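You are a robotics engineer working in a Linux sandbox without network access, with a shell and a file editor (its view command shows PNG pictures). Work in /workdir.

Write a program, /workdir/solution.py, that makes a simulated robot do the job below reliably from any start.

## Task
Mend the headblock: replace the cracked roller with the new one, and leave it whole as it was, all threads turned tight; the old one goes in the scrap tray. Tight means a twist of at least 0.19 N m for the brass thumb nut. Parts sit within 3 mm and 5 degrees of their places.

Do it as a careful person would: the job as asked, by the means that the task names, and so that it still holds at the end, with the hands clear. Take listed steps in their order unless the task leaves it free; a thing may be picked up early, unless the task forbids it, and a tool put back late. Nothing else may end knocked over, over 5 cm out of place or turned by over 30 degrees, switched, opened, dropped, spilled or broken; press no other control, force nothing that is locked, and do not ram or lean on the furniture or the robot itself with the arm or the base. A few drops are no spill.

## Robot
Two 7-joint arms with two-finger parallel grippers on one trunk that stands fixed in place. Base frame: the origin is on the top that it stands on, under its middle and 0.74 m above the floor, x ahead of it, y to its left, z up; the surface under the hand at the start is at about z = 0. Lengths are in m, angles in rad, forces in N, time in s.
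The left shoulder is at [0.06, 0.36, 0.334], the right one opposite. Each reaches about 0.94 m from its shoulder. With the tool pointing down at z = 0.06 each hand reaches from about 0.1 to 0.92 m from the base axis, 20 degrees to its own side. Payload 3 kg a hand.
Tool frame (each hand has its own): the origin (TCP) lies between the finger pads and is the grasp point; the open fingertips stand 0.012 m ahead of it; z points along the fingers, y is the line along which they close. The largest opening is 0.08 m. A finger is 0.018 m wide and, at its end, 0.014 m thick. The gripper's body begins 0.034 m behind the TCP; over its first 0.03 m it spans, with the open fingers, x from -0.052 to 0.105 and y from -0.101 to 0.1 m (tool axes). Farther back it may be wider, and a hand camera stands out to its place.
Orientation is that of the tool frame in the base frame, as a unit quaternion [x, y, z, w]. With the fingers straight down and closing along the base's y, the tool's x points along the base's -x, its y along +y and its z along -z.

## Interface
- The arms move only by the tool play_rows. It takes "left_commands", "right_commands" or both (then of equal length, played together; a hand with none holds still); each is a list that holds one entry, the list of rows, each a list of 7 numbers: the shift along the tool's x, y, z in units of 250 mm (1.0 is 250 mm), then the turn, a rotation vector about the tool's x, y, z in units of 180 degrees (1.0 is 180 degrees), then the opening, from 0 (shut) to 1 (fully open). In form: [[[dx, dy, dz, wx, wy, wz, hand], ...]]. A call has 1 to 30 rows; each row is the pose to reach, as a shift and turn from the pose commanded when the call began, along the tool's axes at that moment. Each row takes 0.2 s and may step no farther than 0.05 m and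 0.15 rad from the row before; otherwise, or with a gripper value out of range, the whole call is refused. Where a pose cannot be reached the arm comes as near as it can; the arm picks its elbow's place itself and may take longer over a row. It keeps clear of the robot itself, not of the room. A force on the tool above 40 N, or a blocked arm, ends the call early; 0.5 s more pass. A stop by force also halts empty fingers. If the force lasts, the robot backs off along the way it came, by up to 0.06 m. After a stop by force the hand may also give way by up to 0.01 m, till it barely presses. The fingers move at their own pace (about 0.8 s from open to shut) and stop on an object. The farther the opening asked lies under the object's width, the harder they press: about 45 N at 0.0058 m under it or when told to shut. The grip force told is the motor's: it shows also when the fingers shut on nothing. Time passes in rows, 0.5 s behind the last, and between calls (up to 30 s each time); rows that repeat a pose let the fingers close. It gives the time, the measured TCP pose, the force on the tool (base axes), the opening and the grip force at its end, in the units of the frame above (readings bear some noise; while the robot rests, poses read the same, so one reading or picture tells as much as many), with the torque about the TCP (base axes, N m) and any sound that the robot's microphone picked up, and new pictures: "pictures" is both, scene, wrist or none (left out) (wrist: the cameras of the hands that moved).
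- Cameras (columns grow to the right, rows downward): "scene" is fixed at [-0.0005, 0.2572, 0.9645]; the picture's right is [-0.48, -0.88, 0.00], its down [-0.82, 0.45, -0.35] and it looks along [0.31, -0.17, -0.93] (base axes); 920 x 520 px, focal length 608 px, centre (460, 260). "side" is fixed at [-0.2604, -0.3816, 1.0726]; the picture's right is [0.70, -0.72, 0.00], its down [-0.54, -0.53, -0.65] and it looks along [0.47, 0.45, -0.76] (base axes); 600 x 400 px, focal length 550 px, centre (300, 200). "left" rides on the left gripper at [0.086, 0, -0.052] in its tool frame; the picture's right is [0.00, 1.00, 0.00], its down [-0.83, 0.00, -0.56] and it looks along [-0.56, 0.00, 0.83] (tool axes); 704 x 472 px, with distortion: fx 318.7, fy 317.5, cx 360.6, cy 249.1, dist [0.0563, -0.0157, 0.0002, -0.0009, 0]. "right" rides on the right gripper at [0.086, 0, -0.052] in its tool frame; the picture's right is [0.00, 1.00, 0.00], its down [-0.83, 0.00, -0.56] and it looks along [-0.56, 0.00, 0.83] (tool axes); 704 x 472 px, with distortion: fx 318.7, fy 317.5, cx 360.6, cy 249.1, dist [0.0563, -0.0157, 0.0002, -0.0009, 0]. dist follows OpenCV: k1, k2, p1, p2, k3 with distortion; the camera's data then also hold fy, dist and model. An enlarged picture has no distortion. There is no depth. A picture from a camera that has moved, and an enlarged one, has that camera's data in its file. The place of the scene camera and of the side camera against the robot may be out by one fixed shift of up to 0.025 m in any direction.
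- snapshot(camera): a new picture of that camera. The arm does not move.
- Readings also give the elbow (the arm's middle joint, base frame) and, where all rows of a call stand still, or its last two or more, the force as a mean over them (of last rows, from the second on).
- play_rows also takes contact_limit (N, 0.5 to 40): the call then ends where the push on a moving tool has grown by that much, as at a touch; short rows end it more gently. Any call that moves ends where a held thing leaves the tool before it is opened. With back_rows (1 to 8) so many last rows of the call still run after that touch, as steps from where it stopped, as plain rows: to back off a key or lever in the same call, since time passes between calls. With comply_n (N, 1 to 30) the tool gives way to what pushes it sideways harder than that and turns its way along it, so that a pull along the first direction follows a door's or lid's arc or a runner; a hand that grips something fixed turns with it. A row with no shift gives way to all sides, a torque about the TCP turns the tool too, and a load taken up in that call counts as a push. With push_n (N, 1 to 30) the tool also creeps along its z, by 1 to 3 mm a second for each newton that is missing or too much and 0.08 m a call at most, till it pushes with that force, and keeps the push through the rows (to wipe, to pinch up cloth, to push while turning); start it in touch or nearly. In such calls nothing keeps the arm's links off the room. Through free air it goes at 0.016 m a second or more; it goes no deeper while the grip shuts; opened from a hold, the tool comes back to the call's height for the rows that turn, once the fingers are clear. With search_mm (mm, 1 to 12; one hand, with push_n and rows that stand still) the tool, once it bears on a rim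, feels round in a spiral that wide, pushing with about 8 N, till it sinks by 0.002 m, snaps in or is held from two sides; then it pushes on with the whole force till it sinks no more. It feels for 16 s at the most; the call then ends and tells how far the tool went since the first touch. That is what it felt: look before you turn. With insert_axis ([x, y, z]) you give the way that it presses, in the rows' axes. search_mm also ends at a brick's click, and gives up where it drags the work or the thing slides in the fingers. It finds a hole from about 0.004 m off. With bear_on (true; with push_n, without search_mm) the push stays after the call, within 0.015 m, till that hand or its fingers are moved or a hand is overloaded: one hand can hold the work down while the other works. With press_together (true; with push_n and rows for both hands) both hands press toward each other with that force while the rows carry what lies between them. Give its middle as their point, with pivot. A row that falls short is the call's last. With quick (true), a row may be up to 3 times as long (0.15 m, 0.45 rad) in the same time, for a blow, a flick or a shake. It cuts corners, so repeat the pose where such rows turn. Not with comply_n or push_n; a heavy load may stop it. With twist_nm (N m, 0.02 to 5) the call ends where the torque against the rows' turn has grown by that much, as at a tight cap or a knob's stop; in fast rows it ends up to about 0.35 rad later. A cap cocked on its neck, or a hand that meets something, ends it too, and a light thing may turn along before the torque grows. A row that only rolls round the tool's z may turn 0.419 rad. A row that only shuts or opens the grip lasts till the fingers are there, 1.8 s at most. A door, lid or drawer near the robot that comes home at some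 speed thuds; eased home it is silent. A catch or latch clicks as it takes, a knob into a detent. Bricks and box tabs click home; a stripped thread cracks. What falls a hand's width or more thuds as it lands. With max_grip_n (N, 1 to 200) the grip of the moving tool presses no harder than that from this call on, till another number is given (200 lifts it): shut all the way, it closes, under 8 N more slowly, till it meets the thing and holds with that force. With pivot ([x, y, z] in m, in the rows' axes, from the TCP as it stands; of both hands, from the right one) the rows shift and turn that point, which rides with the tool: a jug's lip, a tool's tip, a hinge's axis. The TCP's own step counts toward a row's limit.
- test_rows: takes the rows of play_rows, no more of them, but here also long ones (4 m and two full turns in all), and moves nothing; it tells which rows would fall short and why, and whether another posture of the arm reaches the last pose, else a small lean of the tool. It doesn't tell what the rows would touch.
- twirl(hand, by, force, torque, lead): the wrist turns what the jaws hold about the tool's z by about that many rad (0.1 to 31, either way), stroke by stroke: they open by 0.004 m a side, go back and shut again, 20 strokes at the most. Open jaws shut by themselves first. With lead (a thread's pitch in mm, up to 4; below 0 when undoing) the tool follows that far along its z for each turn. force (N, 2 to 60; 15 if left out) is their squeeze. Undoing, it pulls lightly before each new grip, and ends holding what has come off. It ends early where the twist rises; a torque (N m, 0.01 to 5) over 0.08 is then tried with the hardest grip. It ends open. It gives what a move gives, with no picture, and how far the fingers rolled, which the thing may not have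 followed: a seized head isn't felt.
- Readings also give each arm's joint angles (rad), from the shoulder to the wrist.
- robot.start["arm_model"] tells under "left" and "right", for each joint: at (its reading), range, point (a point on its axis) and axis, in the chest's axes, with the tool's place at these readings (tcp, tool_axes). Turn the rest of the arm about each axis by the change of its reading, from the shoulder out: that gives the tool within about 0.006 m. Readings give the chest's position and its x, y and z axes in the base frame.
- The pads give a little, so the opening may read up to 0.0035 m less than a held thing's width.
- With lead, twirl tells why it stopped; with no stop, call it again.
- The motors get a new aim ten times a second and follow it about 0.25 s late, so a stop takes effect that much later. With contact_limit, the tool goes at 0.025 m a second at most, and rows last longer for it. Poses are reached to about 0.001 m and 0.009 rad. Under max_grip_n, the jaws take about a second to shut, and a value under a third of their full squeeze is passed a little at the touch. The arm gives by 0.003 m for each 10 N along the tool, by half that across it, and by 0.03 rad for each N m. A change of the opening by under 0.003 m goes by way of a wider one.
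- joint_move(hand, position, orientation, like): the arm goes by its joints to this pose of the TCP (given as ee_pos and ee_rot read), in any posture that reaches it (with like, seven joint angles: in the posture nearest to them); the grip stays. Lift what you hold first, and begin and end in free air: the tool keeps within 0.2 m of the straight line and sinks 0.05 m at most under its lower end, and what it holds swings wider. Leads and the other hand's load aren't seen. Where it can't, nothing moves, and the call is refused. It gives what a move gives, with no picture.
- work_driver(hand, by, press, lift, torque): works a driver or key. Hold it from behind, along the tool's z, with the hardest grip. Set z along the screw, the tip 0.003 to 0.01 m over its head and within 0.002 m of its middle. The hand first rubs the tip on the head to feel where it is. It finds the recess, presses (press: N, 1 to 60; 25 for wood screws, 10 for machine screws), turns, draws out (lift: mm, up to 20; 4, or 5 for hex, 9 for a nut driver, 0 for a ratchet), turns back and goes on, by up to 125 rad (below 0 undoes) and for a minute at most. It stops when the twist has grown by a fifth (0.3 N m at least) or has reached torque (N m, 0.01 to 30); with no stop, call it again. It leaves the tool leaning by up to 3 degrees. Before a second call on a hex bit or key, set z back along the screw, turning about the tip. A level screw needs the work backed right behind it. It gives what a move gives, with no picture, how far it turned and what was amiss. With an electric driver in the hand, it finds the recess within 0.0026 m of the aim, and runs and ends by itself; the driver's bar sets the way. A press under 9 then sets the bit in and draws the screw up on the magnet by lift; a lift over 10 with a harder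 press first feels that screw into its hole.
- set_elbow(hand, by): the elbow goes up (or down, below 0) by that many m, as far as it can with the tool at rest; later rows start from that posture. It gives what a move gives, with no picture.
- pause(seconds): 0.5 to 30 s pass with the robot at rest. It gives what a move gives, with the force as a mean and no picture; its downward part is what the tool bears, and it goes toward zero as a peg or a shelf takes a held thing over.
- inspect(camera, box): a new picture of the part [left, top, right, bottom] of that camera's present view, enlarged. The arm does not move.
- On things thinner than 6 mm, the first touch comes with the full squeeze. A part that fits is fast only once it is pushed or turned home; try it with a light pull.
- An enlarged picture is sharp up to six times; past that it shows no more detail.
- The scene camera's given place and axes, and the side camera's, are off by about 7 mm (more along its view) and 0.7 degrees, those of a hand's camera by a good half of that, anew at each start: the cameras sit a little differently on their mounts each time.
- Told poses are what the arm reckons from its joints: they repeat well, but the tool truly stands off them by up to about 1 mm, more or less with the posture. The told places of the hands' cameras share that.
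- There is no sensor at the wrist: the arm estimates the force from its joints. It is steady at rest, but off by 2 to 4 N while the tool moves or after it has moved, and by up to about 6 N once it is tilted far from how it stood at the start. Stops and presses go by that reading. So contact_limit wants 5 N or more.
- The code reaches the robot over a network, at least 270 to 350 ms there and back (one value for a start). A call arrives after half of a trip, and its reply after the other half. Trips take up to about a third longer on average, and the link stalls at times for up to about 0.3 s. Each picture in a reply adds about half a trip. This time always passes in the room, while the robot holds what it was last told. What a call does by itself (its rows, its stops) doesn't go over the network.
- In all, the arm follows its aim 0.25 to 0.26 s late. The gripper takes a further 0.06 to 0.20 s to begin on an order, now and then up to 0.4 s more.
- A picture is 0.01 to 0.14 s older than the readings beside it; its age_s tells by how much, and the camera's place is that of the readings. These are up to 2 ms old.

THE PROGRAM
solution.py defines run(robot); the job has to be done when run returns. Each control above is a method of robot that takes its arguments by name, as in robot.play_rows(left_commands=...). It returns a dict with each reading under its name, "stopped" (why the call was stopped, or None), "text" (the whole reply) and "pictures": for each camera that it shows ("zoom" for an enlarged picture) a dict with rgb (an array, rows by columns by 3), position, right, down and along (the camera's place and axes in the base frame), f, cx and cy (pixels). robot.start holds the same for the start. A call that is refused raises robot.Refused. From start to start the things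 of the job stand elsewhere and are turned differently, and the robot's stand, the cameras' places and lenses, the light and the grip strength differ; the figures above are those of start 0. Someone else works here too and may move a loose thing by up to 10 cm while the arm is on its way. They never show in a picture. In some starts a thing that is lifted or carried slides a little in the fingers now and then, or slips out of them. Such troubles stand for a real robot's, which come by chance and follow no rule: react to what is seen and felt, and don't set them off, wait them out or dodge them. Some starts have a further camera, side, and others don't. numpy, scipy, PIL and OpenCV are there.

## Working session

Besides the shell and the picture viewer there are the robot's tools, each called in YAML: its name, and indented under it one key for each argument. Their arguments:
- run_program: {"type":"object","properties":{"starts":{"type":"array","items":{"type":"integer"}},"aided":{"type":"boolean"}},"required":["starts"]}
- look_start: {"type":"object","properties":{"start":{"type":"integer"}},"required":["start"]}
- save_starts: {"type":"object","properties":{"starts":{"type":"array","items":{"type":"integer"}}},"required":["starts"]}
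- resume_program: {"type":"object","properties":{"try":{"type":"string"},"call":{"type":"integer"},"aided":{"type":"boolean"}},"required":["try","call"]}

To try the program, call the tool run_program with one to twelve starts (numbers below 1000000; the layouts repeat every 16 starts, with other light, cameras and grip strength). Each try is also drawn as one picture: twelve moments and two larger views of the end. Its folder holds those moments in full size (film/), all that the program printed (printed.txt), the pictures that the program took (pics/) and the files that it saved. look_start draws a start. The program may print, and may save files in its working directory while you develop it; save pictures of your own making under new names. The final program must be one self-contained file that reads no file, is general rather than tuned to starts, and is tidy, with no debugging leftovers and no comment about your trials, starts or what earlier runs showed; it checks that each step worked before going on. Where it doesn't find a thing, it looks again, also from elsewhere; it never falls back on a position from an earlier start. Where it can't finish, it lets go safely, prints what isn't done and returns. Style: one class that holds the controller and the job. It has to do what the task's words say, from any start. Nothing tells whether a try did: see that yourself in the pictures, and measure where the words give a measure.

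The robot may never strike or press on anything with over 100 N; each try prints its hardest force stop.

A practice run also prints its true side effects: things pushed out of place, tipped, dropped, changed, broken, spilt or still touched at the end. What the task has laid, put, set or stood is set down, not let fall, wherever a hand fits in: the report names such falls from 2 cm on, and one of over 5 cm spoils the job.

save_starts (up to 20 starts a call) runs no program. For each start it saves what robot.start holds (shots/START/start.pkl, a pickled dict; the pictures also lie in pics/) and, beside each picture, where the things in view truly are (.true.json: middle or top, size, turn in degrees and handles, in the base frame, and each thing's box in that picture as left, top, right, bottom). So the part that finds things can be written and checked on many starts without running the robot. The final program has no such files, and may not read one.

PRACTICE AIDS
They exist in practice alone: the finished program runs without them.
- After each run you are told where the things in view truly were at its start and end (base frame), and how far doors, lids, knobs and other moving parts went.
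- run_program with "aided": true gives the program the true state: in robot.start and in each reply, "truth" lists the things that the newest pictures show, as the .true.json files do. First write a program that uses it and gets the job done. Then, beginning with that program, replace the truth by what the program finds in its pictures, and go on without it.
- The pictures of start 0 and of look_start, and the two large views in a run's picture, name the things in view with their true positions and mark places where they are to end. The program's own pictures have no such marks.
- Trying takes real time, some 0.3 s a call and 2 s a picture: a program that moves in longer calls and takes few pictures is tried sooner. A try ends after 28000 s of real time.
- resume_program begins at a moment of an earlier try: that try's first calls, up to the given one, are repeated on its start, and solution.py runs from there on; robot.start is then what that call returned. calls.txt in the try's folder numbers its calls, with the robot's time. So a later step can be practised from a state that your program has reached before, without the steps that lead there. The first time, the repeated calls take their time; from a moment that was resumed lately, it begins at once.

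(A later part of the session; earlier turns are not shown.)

run_program:
  starts: [0,5]
  aided: true

```text
start 0: the program ran to its end; ended at 166 s after 91 calls; force stops 0; side effects: none; picture: runs/013_start0/film.png
truly, at the start (base frame, m): headblock middle [0.311, 0.155, 0.035], turned -96.0 degrees; new roller middle [0.209, 0.159, 0.01], turned -91.0 degrees; head cover middle [0.311, 0.155, 0.053], turned -96.0 degrees; brass thumb nut middle [0.319, 0.233, 0.065], turned -96.0 degrees; brass thumb nut middle [0.303, 0.078, 0.065], turned -96.0 degrees; cracked roller middle [0.296, 0.121, 0.034], turned -96.0 degrees; scrap tray top [0.183, -0.045, 0.004], turned -176.0 degrees; headblock leaflet middle [0.501, 0.133, 0.133], turned -88.0 degrees; green tile block middle [0.51, 0.46, 0.048], turned 89.0 degrees; green tour shirt middle [0.293, 0.591, 0.032], its own corners (two of the hem, then the upper outer ends) [[0.214, 0.587, 0.001], [0.286, 0.595, 0.001], [0.342, 0.493, 0.001], [0.238, 0.668, 0.001]], the middle of its top edge [0.377, 0.569, 0.005], 20% lying open; step three key middle [0.477, 0.789, 0.123], slid to -0.0 (shut 0.0, open 0.003); step two key middle [0.435, 0.789, 0.123], slid to -0.0 (shut 0.0, open 0.003); step four key middle [0.519, 0.789, 0.123], slid to -0.0 (shut 0.0, open 0.003); step one key middle [0.393, 0.789, 0.123], slid to -0.0 (shut 0.0, open 0.003); step five key middle [0.561, 0.789, 0.123], slid to -0.0 (shut 0.0, open 0.003); step six key middle [0.603, 0.789, 0.123], slid to -0.0 (shut 0.0, open 0.003)
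truly, at the end (base frame, m): headblock middle [0.311, 0.155, 0.035], turned -96.0 degrees; new roller middle [0.209, 0.159, 0.01], turned -91.0 degrees; head cover middle [0.311, 0.155, 0.053], turned -96.0 degrees; brass thumb nut middle [0.319, 0.233, 0.071], turned 180.0 degrees; brass thumb nut middle [0.303, 0.077, 0.065], turned -96.0 degrees; cracked roller middle [0.296, 0.12, 0.034], turned -96.0 degrees; scrap tray top [0.183, -0.045, 0.004], turned -176.0 degrees; headblock leaflet middle [0.501, 0.133, 0.133], turned -88.0 degrees; scrap tray middle [0.183, -0.045, 0.014], turned -176.0 degrees; green spares tray middle [0.22, 0.361, 0.006], turned -78.0 degrees; green tile block middle [0.51, 0.46, 0.048], turned 89.0 degrees; step five key middle [0.561, 0.789, 0.123], slid to -0.0 (shut 0.0, open 0.003); step six key middle [0.603, 0.789, 0.123], slid to -0.0 (shut 0.0, open 0.003)
truly, parts that move: step three key slides from 0 (shut) to 3 (open) mm: -0 at the start, -0 to -0 on the way, -0 at the end; step two key slides from 0 (shut) to 3 (open) mm: -0 at the start, -0 to -0 on the way, -0 at the end; step four key slides from 0 (shut) to 3 (open) mm: -0 at the start, -0 to -0 on the way, -0 at the end; step one key slides from 0 (shut) to 3 (open) mm: -0 at the start, -0 to -0 on the way, -0 at the end; step five key slides from 0 (shut) to 3 (open) mm: -0 at the start, -0 to -0 on the way, -0 at the end; step six key slides from 0 (shut) to 3 (open) mm: -0 at the start, -0 to -0 on the way, -0 at the end
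take off the first nut: the nut slipped out of the fingers.
take off the second nut: the arm finds no way there.
take off the second nut: the arm finds no way there.
take off the second nut: the arm finds no way there.
take off the second nut: the arm finds no way there.
take off the second nut: the arm finds no way there.
Not done: take off the second nut; take off the cover; look into the headblock; put the cracked roller in the scrap tray; put the new roller on; put the cover on; do up the first nut; do up the second nut; see that the cracked roller is still in the tray

start 5: the program ran to its end; ended at 190 s after 114 calls; force stops 0; side effects: none; picture: runs/013_start5/film.png
truly, at the start (base frame, m): headblock middle [0.216, 0.125, 0.035], turned -92.0 degrees; new roller middle [0.228, 0.34, 0.014], turned 18.0 degrees; head cover middle [0.216, 0.125, 0.053], turned -92.0 degrees; brass thumb nut middle [0.218, 0.203, 0.065], turned -92.0 degrees; brass thumb nut middle [0.214, 0.047, 0.065], turned -92.0 degrees; cracked roller middle [0.203, 0.089, 0.034], turned -92.0 degrees; scrap tray top [0.229, -0.088, 0.004], turned -65.0 degrees; headblock leaflet middle [0.463, 0.12, 0.133], turned -84.0 degrees; green tour shirt middle [0.343, 0.591, 0.032], its own corners (two of the hem, then the upper outer ends) [[0.264, 0.587, 0.001], [0.336, 0.595, 0.001], [0.392, 0.493, 0.001], [0.288, 0.668, 0.001]], the middle of its top edge [0.427, 0.569, 0.005], 20% lying open; green tile block middle [0.56, 0.46, 0.048], turned 89.0 degrees; step one key middle [0.443, 0.789, 0.123], slid to -0.0 (shut 0.0, open 0.003); step two key middle [0.485, 0.789, 0.123], slid to -0.0 (shut 0.0, open 0.003); step three key middle [0.527, 0.789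, 0.123], slid to -0.0 (shut 0.0, open 0.003); step four key middle [0.569, 0.789, 0.123], slid to -0.0 (shut 0.0, open 0.003); scrap tray middle [0.229, -0.088, 0.014], turned -65.0 degrees; fifth c synthesiser key middle [0.275, 0.795, 0.124], turned to -0.0 degrees (shut 0.0, open 4.0)
truly, at the end (base frame, m): headblock middle [0.216, 0.124, 0.035], turned -91.0 degrees; new roller middle [0.228, 0.34, 0.014], turned 18.0 degrees; head cover middle [0.216, 0.124, 0.053], turned -91.0 degrees; brass thumb nut middle [0.361, -0.15, 0.007], turned -82.0 degrees; brass thumb nut middle [0.214, 0.046, 0.065], turned -91.0 degrees; cracked roller middle [0.203, 0.089, 0.034], turned -91.0 degrees; scrap tray top [0.229, -0.088, 0.004], turned -65.0 degrees; scrap tray middle [0.229, -0.088, 0.014], turned -65.0 degrees; headblock leaflet middle [0.463, 0.12, 0.133], turned -84.0 degrees; green spares tray middle [0.265, 0.34, 0.006], turned -90.0 degrees; green tile block middle [0.56, 0.46, 0.048], turned 89.0 degrees; step four key middle [0.569, 0.789, 0.123], slid to -0.0 (shut 0.0, open 0.003)
truly, parts that move: step one key slides from 0 (shut) to 3 (open) mm: -0 at the start, -0 to -0 on the way, -0 at the end; step two key slides from 0 (shut) to 3 (open) mm: -0 at the start, -0 to -0 on the way, -0 at the end; step three key slides from 0 (shut) to 3 (open) mm: -0 at the start, -0 to -0 on the way, -0 at the end; step four key slides from 0 (shut) to 3 (open) mm: -0 at the start, -0 to -0 on the way, -0 at the end; fifth c synthesiser key turns from 0 (shut) to 4 (open) degrees: -0 at the start, -0 to -0 on the way, -0 at the end
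take off the first nut: something is in the way of the nut.
While setting down: something is in the way of the nut.
take off the second nut: the arm finds no way there.
take off the second nut: the arm finds no way there.
take off the second nut: the arm finds no way there.
take off the second nut: the arm finds no way there.
take off the second nut: the arm finds no way there.
Not done: take off the second nut; take off the cover; look into the headblock; put the cracked roller in the scrap tray; put the new roller on; put the cover on; do up the first nut; do up the second nut; see that the cracked roller is still in the tray
```

```bash
cd /workdir; cut -c1-220 runs/013_start0/log.txt; echo; grep -v regrip runs/013_start5/log.txt | tail -32 | cut -c1-220
```

```text
3.8 STEP find the headblock
8.0 look 1 [0.2792 0.0499 0.3603]
12.3 look 2 [ 0.3007 -0.1495  0.4199]
15.4 look 3 [0.2999 0.1201 0.3999]
15.4 sight ['LEAFLET'] | [ 0.5083  0.1212 -0.0002] c1.18 q0.64 | [ 0.5118  0.022  -0.0001] c0.66 q0.52 | [ 0.5796  0.164  -0.0003] c0.66 q0.25
15.4 sight ['SCRAP_TRAY'] | [ 0.1883 -0.0494 -0.0001] c1.00 q0.69 | [ 0.1882 -0.0494 -0.0001] c0.98 q0.69 | [ 0.1782 -0.0515  0.0001] c0.87 q0.49
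15.4 sight ['SPARES_TRAY'] | [0.2144 0.3555 0.0001] c1.00 q0.69 | [0.2147 0.366  0.    ] c0.66 q0.16 | [0.3193 0.5411 0.0001] c0.44 q0.19
15.4 sight ['CLOSED_BLOCK'] | [ 0.3164  0.1502 -0.0002] c1.01 q0.49 | [ 0.5119  0.3071 -0.0002] c0.52 q0.26 | [0.4901 0.1534 0.0001] c0.50 q0.26
15.4 plan 0 margin 0.152 room 0.127 [0.3164 0.1502 0.21  ] yaw -6
21.4 look 4 [0.3158 0.1503 0.2097]
21.4 sight ['CLOSED_BLOCK'] | [0.305  0.1501 0.0001] c1.07 q0.78 | [ 0.444   0.2466 -0.0003] c0.39 q0.24 | [ 0.4041  0.1648 -0.0001] c0.41 q0.19
21.4 plan 0 margin 0.141 room 0.044 [0.3299 0.1476 0.125 ] yaw -6
23.9 look 5 [0.3307 0.1476 0.1251]
23.9 sight ['CLOSED_BLOCK'] | [0.3049 0.15   0.0006] c0.81 q0.63 | [0.3473 0.1323 0.0004] c0.44 q0.25 | [0.3462 0.1588 0.0002] c0.41 q0.25
23.9 plan 0 margin 0.143 room 0.080 [0.3049 0.15   0.15  ] yaw 54
27.4 look 6 [0.3043 0.1501 0.1503]
27.4 sight ['CLOSED_BLOCK'] | [0.3125 0.1474 0.0005] c1.06 q0.76 | [0.4085 0.1546 0.0001] c0.44 q0.17 | [0.3906 0.0985 0.0001] c0.41 q0.14
27.4 plan 0 margin 0.141 room 0.066 [0.3083 0.1565 0.14  ] yaw 114
30.8 look 7 [0.3081 0.1566 0.1396]
30.8 sight ['CLOSED_BLOCK'] | [0.3186 0.1522 0.0006] c1.06 q0.63 | [0.4128 0.1519 0.0002] c0.42 q0.17 | [ 0.4412  0.2714 -0.    ] c0.19 q0.17
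30.8 plan 0 margin 0.137 room 0.044 [0.2937 0.1546 0.125 ] yaw 174
34.3 look 8 [0.2933 0.1547 0.1249]
34.3 sight ['CLOSED_BLOCK'] | [0.3175 0.161  0.0006] c1.07 q0.74 | [0.2646 0.0181 0.0003] c0.24 q0.46 | [ 0.3458  0.0185 -0.0001] c0.16 q0.13
34.3 plan 0 margin 0.148 room 0.116 [0.3175 0.161  0.2   ] yaw 174
36.5 look 9 [0.3179 0.1612 0.2001]
36.5 sight ['CLOSED_BLOCK'] | [0.317  0.1601 0.    ] c1.07 q0.78 | [ 0.3805  0.2955 -0.    ] c0.17 q0.13
36.5 mount [ 0.0629  0.2748 -0.3636] [4.8293 4.3117 4.7598] [0.8973 0.7905 0.8833 0.7883 0.9193 0.92  ] [0.3112 0.1556 0.    ]
36.5 sight ['LEAFLET'] | [0.5016 0.1326 0.0001] c1.16 q0.65 | [0.5059 0.0269 0.0002] c0.72 q0.45 | [0.5484 0.3151 0.0001] c0.65 q0.08
36.5 sight ['SCRAP_TRAY'] | [ 0.1827 -0.0437  0.0002] c1.00 q0.64 | [ 0.1818 -0.0437 -0.    ] c0.99 q0.64 | [ 0.1818 -0.0437 -0.0001] c1.00 q0.63
36.5 sight ['SPARES_TRAY'] | [0.217  0.3599 0.    ] c1.00 q0.95 | [0.217  0.3598 0.0001] c1.00 q0.95 | [0.2128 0.3601 0.0002] c0.67 q0.12
36.5 sight ['NEW_ROLLER'] | [0.208  0.1588 0.0119] c1.09 q0.75 | [ 0.4919 -0.4898  0.0121] c0.70 q0.31 | [ 0.253  -0.4895  0.0121] c0.66 q0.13
36.5 STEP take off the first nut
36.5 plan 1 margin 0.060 room 0.033 [0.3182 0.2333 0.0725] yaw 22
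43.7 look 10 [0.3185 0.2334 0.192 ]
43.7 sight ['COVER'] | [0.3122 0.1594 0.0523] c0.79 q0.83 | [0.3952 0.1326 0.0527] c0.70 q0.41 | [0.4173 0.2071 0.0526] c0.54 q0.25
45.6 look 11 [0.3195 0.2375 0.1123]
45.6 fetch nut q 0.91 [0.3187 0.2331 0.0653] [-0.5381 -3.9817  0.292 ] true off [-0.3  0.1  0.3]
49.0 lower gap -0.7 [-0.7 -1.1  0.3]
50.8 width 0.025 30.5 [-1.2 -0.6 -0.1]
59.0 regrip 0.0246 [0.3192 0.2333 0.0738] [-0.2  4.1 -2.4] 0.02
67.7 regrip 0.0246 [0.3188 0.2334 0.0746] [-0.3 -0.4 -0.1] 0.09
76.1 regrip 0.0246 [0.3191 0.2331 0.0753] [-0.4  0.2 -0.6] 0.09
85.7 regrip 0.0246 [0.3189 0.2331 0.0762] [-0.7  0.5 -0.9] 0.16
94.4 regrip 0.0246 [0.3182 0.2328 0.0765] [ 0.7  0.4 -1.5] 0.07
102.6 regrip 0.0246 [0.3191 0.2332 0.0777] [-1.6  0.7 -1.6] 0.11
111.1 regrip 0.0246 [0.3188 0.233  0.078 ] [-1.1  1.5 -0.1] 0.23
119.2 regrip 0.0246 [0.3188 0.2336 0.0788] [-1.8  1.4 -1.3] 0.1
123.5 pull 2.2000000000000073 [-0.6  0.7 -0.8]
126.1 stop stopped in row 1 (right hand): the held thing left the tool; the commanded pose is now the measured one [0.3188 0.2333 0.1095] [0.3187 0.2331 0.1083] [-0.4  1.2 -0.8]
126.1 TROUBLE the nut slipped out of the fingers
128.8 STEP take off the first nut
128.8 STEP take off the second nut
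128.8 plan 15 margin 0.071 room 0.044 [0.3053 0.0817 0.0725] yaw -22
137.1 plan 14 margin 0.045 room 0.044 [0.3053 0.0817 0.0725] yaw -45
139.3 TROUBLE the arm finds no way there
141.2 STEP take off the second nut
141.2 plan 15 margin 0.071 room 0.044 [0.3053 0.0817 0.0725] yaw -22
143.6 plan 14 margin 0.045 room 0.044 [0.3053 0.0817 0.0725] yaw -45
145.8 TROUBLE the arm finds no way there
147.2 STEP take off the second nut
147.2 plan 15 margin 0.071 room 0.044 [0.3053 0.0817 0.0725] yaw -22
149.6 plan 14 margin 0.045 room 0.044 [0.3053 0.0817 0.0725] yaw -45
151.8 TROUBLE the arm finds no way there
153.2 STEP take off the second nut
153.2 plan 15 margin 0.071 room 0.044 [0.3053 0.0817 0.0725] yaw -22
155.6 plan 14 margin 0.045 room 0.044 [0.3053 0.0817 0.0725] yaw -45
157.8 TROUBLE the arm finds no way there
159.1 STEP take off the second nut
159.1 plan 15 margin 0.071 room 0.044 [0.3053 0.0817 0.0725] yaw -22
161.5 plan 14 margin 0.045 room 0.044 [0.3053 0.0817 0.0725] yaw -45
163.8 TROUBLE the arm finds no way there

142.4 lower gap 6.7 [ 0.1 -0.3 -0.6]
143.8 TROUBLE something is in the way of the nut
145.8 plan 49 margin 0.047 room 0.023 [ 0.3603 -0.1498  0.0208] yaw 30
147.5 look 13 [ 0.3604 -0.15    0.0653]
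147.5 grip nut q 0.05 [ 0.0017 -0.0076  0.0009  0.0001 -0.0478  0.    ] w 0.0242
150.8 stop stopped in row 5 (right hand): the force on the tool changed by as much as was asked; the commanded pose now lies on the row's line, as far along as the tool got [ 0.3606 -0.1496  0.0213] [ 0.3603 -0.1498  0.0
150.8 lower gap 6.5 [ 0.8 -0.5  1.6]
152.1 stop stopped in row 2 (right hand): the force on the tool changed by as much as was asked; the commanded pose now lies on the row's line, as far along as the tool got [ 0.3606 -0.1497  0.0213] [ 0.3603 -0.1498  0.0
152.1 lower gap 6.5 [-0.1 -1.   3.2]
156.6 stop stopped in row 12 (right hand): the force on the tool changed by as much as was asked; the commanded pose now lies on the row's line, as far along as the tool got [ 0.3605 -0.15    0.021 ] [ 0.3606 -0.1497  0.
156.6 lower gap 9.0 [ 0.4 -0.1  0.1]
159.8 STEP take off the first nut
159.8 STEP take off the second nut
159.8 plan 1 margin 0.031 room 0.043 [0.2144 0.0437 0.0725] yaw 22
162.5 plan 2 margin 0.031 room 0.043 [0.2144 0.0437 0.0725] yaw 45
164.9 TROUBLE the arm finds no way there
166.9 STEP take off the second nut
166.9 plan 2 margin 0.031 room 0.043 [0.2144 0.0437 0.0725] yaw 45
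168.7 plan 1 margin 0.031 room 0.043 [0.2144 0.0437 0.0725] yaw 22
171.1 TROUBLE the arm finds no way there
172.6 STEP take off the second nut
172.6 plan 1 margin 0.031 room 0.043 [0.2144 0.0437 0.0725] yaw 22
174.4 plan 2 margin 0.031 room 0.043 [0.2144 0.0437 0.0725] yaw 45
176.8 TROUBLE the arm finds no way there
178.2 STEP take off the second nut
178.2 plan 2 margin 0.031 room 0.043 [0.2144 0.0437 0.0725] yaw 45
179.8 plan 1 margin 0.031 room 0.043 [0.2144 0.0437 0.0725] yaw 22
182.0 TROUBLE the arm finds no way there
183.4 STEP take off the second nut
183.4 plan 1 margin 0.031 room 0.043 [0.2144 0.0437 0.0725] yaw 22
185.0 plan 0 margin 0.025 room 0.043 [0.2144 0.0437 0.0725] yaw -0
187.4 TROUBLE the arm finds no way there
```

```bash
cd /workdir; wc -l dev/*.py solution.py; cat dev/a_geom.py
```

```text
   187 dev/a_geom.py
   384 dev/b_vision.py
    69 dev/base.py
     6 dev/build.py
   236 dev/c_motion.py
   574 dev/d_job.py
    23 dev/e1.py
    22 dev/e2.py
    32 dev/e3.py
    28 dev/e4.py
    20 dev/e5.py
    33 dev/e6.py
    28 dev/e7.py
    15 dev/e8.py
    44 dev/e9.py
    17 dev/e_dev.py
     4 dev/f_run.py
    31 dev/k1.py
    50 dev/kin.py
    47 dev/lib.py
    12 dev/mont.py
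     8 dev/pk2png.py
     8 dev/truth.py
  1404 solution.py
  3282 total
"""Mends the headblock: nuts off, cover off, roller swapped, cover on, nuts tight."""
from types import SimpleNamespace

import cv2
import numpy as np
from scipy import ndimage
from scipy.spatial import cKDTree
from scipy.spatial.transform import Rotation

UP = np.array([0.0, 0.0, 1.0])
SIDE = {'right': 1.0, 'left': -1.0}
FULL_OPENING = 0.08
FINGERTIP = 0.012


# ---------------------------------------------------------------- poses

def turned(vector):
    return Rotation.from_rotvec(vector).as_matrix()


def turn_between(first, second):
    """The rotation vector that takes the first axes to the second, in the first axes."""
    return Rotation.from_matrix(first.T @ second).as_rotvec()


def spun(yaw):
    return turned(yaw * UP)


def pointing_down(yaw, lean=0.0):
    """Tool axes with the camera looking toward yaw; a lean raises the camera's side."""
    return spun(yaw) @ np.diag([-1.0, 1.0, -1.0]) @ turned([0.0, lean, 0.0])


def yaw_of(axes):
    return np.arctan2(-axes[0, 1], axes[1, 1])


def heading(yaw):
    return np.array([np.cos(yaw), np.sin(yaw), 0.0])


def wrapped(angle, period=2 * np.pi):
    return (angle + period / 2) % period - period / 2


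def at_height(point, z):
    return np.array([point[0], point[1], z])


def apart(first, second):
    return np.hypot(first[..., 0] - second[..., 0], first[..., 1] - second[..., 1])


def placed(point, axes):
    return SimpleNamespace(at=np.array(point, float), axes=axes)


def raised(pose, by):
    return placed(pose.at + by * UP, pose.axes)


def within(frame, pose):
    """The pose in the frame's own axes."""
    return placed((pose.at - frame.at) @ frame.axes, frame.axes.T @ pose.axes)


def joined(frame, pose):
    """The pose, given in the frame's own axes, in the base frame."""
    return placed(frame.at + frame.axes @ pose.at, frame.axes @ pose.axes)


def glide(start, end, step=0.04, turn=0.14, sweep=None):
    """Poses from start (left out) to end; sweep is the change of yaw, if not the shortest."""
    if sweep is None:
        sweep = wrapped(yaw_of(end.axes) - yaw_of(start.axes))
    tilt = turn_between(spun(sweep) @ start.axes, end.axes)
    count = max(np.linalg.norm(end.at - start.at) / step, (abs(sweep) + np.linalg.norm(tilt)) / turn)
    count = max(1, int(np.ceil(count)))
    return [placed(start.at + share * (end.at - start.at), spun(share * sweep) @ start.axes @ turned(share * tilt))
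            for share in np.arange(1, count + 1) / count]


# ---------------------------------------------------------------- the arms and what they must miss

def read_arm(start, hand):
    model, chest = start['arm_model'][hand], np.array(start['chest position'])
    frame = np.array(start['chest axes']).T
    low, high = np.array(model['range']).T
    axes = np.array(model['axis']) @ frame.T
    return SimpleNamespace(
        zero=np.array(model['at']), low=low, high=high, side=SIDE[hand],
        points=np.array(model['point']) @ frame.T + chest, axes=axes / np.linalg.norm(axes, axis=1)[:, None],
        tcp=frame @ model['tcp'] + chest,
        tool=Rotation.from_matrix(frame @ np.array(model['tool_axes']).T).as_matrix())


def forward(arm, postures):
    """Joint points, joint axes, TCP and tool axes for many postures."""
    postures = np.atleast_2d(postures)
    frame, shift = np.tile(np.eye(3), (len(postures), 1, 1)), np.zeros((len(postures), 3))
    points, axes = [], []
    for joint in range(7):
        points.append(frame @ arm.points[joint] + shift)
        axes.append(frame @ arm.axes[joint])
        frame = frame @ turned(np.outer(postures[:, joint] - arm.zero[joint], arm.axes[joint]))
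        shift = points[-1] - frame @ arm.points[joint]
    return np.stack(points, 1), np.stack(axes, 1), frame @ arm.tcp + shift, frame @ arm.tool


def inverse(arm, postures, at, tool_axes, rounds=25):
    """The nearest postures that reach the poses, and by how much each misses."""
    postures = np.atleast_2d(postures).copy()
    for _ in range(rounds):
        points, axes, tcp, tool = forward(arm, postures)
        twist = Rotation.from_matrix(tool_axes @ tool.transpose(0, 2, 1)).as_rotvec()
        error = np.hstack([at - tcp, 0.3 * twist])
        miss = np.linalg.norm(error, axis=1)
        if miss.max() < 3e-4:
            break
        rates = np.concatenate([np.cross(axes, tcp[:, None] - points), 0.3 * axes], 2)
        damped = rates.transpose(0, 2, 1) @ rates + 1e-4 * np.eye(6)
        change = (rates @ np.linalg.solve(damped, error[..., None]))[..., 0]
        change *= np.minimum(1, 0.4 / (np.abs(change).max(1, keepdims=True) + 1e-9))
        postures = np.clip(postures + change, arm.low, arm.high)
    return postures, miss


def seed_posture(arm, pose, swivel):
    """A rough elbow-up posture for the pose, with the elbow swung outward by swivel."""
    reach = pose.at - arm.points[0]
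    bearing = arm.side * np.arctan2(reach[1], reach[0])
    middle = (arm.low[6] + arm.high[6]) / 2
    roll = middle + wrapped(bearing - arm.side * yaw_of(pose.axes) + 0.5 * swivel - middle)
    posture = [bearing - swivel, 0.4, swivel, 2.2, -0.8 * swivel, 0.6, roll]
    return np.clip(posture, arm.low + 0.1, arm.high - 0.1)


def arm_balls(arm, postures):
    """The arm as balls: 7 for its foot and shoulder, then the links, then 9 for the hand."""
    points, axes, tcp, tool = forward(arm, postures)
    shoulder, upper, elbow, wrist = points[:, 0], points[:, 2], points[:, 3], points[:, 5]
    forearm = axes[:, 4] * np.sign(np.sum(axes[:, 4] * (wrist - elbow), 1))[:, None]
    x, y, z = tool[..., 0], tool[..., 1], tool[..., 2]
    balls = [(shoulder - k * UP, r) for k, r in ((0.29, 0.095), (0.21, 0.08), (0.13, 0.07), (0.06, 0.07))]
    balls += [(shoulder + k * axes[:, 1], 0.065) for k in (-0.07, 0, 0.07)]
    balls += [(shoulder + k * (upper - shoulder), 0.065) for k in (0.25, 0.45, 0.65, 0.85)]
    balls += [(elbow + k * axes[:, 3], 0.06) for k in (-0.055, 0, 0.055)]
    balls += [(wrist - k * forearm, 0.058) for k in (0.33, 0.27, 0.21)]
    balls += [(wrist - k * forearm - 0.075 * axes[:, 5], 0.04) for k in (0.14, 0.07, 0)]
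    balls += [(wrist, 0.055)]
    balls += [(tcp - k * z, 0.05) for k in (0.245, 0.19, 0.135)]
    balls += [(tcp - 0.066 * z + k * y, 0.035) for k in (-0.07, -0.035, 0, 0.035, 0.07)]
    balls += [(tcp - 0.062 * z + 0.085 * x, 0.035)]
    return np.stack([centre for centre, _ in balls], 1), np.array([radius for _, radius in balls])


def posture_margin(arm, postures, other_balls):
    """How far the postures stay from the trunk, the other arm, the own foot and the joints' ends."""
    postures = np.atleast_2d(postures)
    centres, radii = arm_balls(arm, postures)
    moving, sizes = centres[:, 7:], radii[7:]
    trunk = np.hypot(moving[..., 0], moving[..., 1]) - 0.03 - sizes
    bracket = np.maximum(np.abs(moving - [0.0, 0.0, 0.05]) - [0.075, 0.035, 0.06], 0)
    bracket = np.linalg.norm(bracket, axis=2) - sizes
    other = np.linalg.norm(moving[:, :, None] - other_balls[0][0], axis=3) - sizes[:, None] - other_balls[1]
    own = np.linalg.norm(centres[:, -10:, None] - centres[:, None, :7], axis=3) - radii[-10:, None] - radii[:7]
    joints = 0.2 * np.minimum(postures - arm.low, arm.high - postures).min(1)
    return np.min([trunk.min(1), bracket.min(1), other.min((1, 2)), own.min((1, 2)), joints], axis=0)


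def hand_margin(pose, opening, tops, load=None):
    """How far the hand stays from the tops of things. Each box is (x, y, half x, half y, lowest z)."""
    local = (tops[apart(tops, pose.at) < 0.3] - pose.at) @ pose.axes
    if not len(local):
        return 0.1
    half = opening / 2
    boxes = [(0, 0, 0.052, 0.101, -0.034), (0.08, 0, 0.032, 0.03, -0.032),
             (0, 0, 0.009, half + 0.014, FINGERTIP), (0, 0, 0.011, half + 0.034, -0.008)]
    boxes = np.array(boxes + ([load] if load else []))
    beyond = np.stack([np.abs(local[:, None, 0] - boxes[:, 0]) - boxes[:, 2],
                       np.abs(local[:, None, 1] - boxes[:, 1]) - boxes[:, 3],
                       local[:, None, 2] - boxes[:, 4]], 2)
    return (np.linalg.norm(np.maximum(beyond, 0), axis=2) + np.minimum(beyond.max(2), 0)).min()
```

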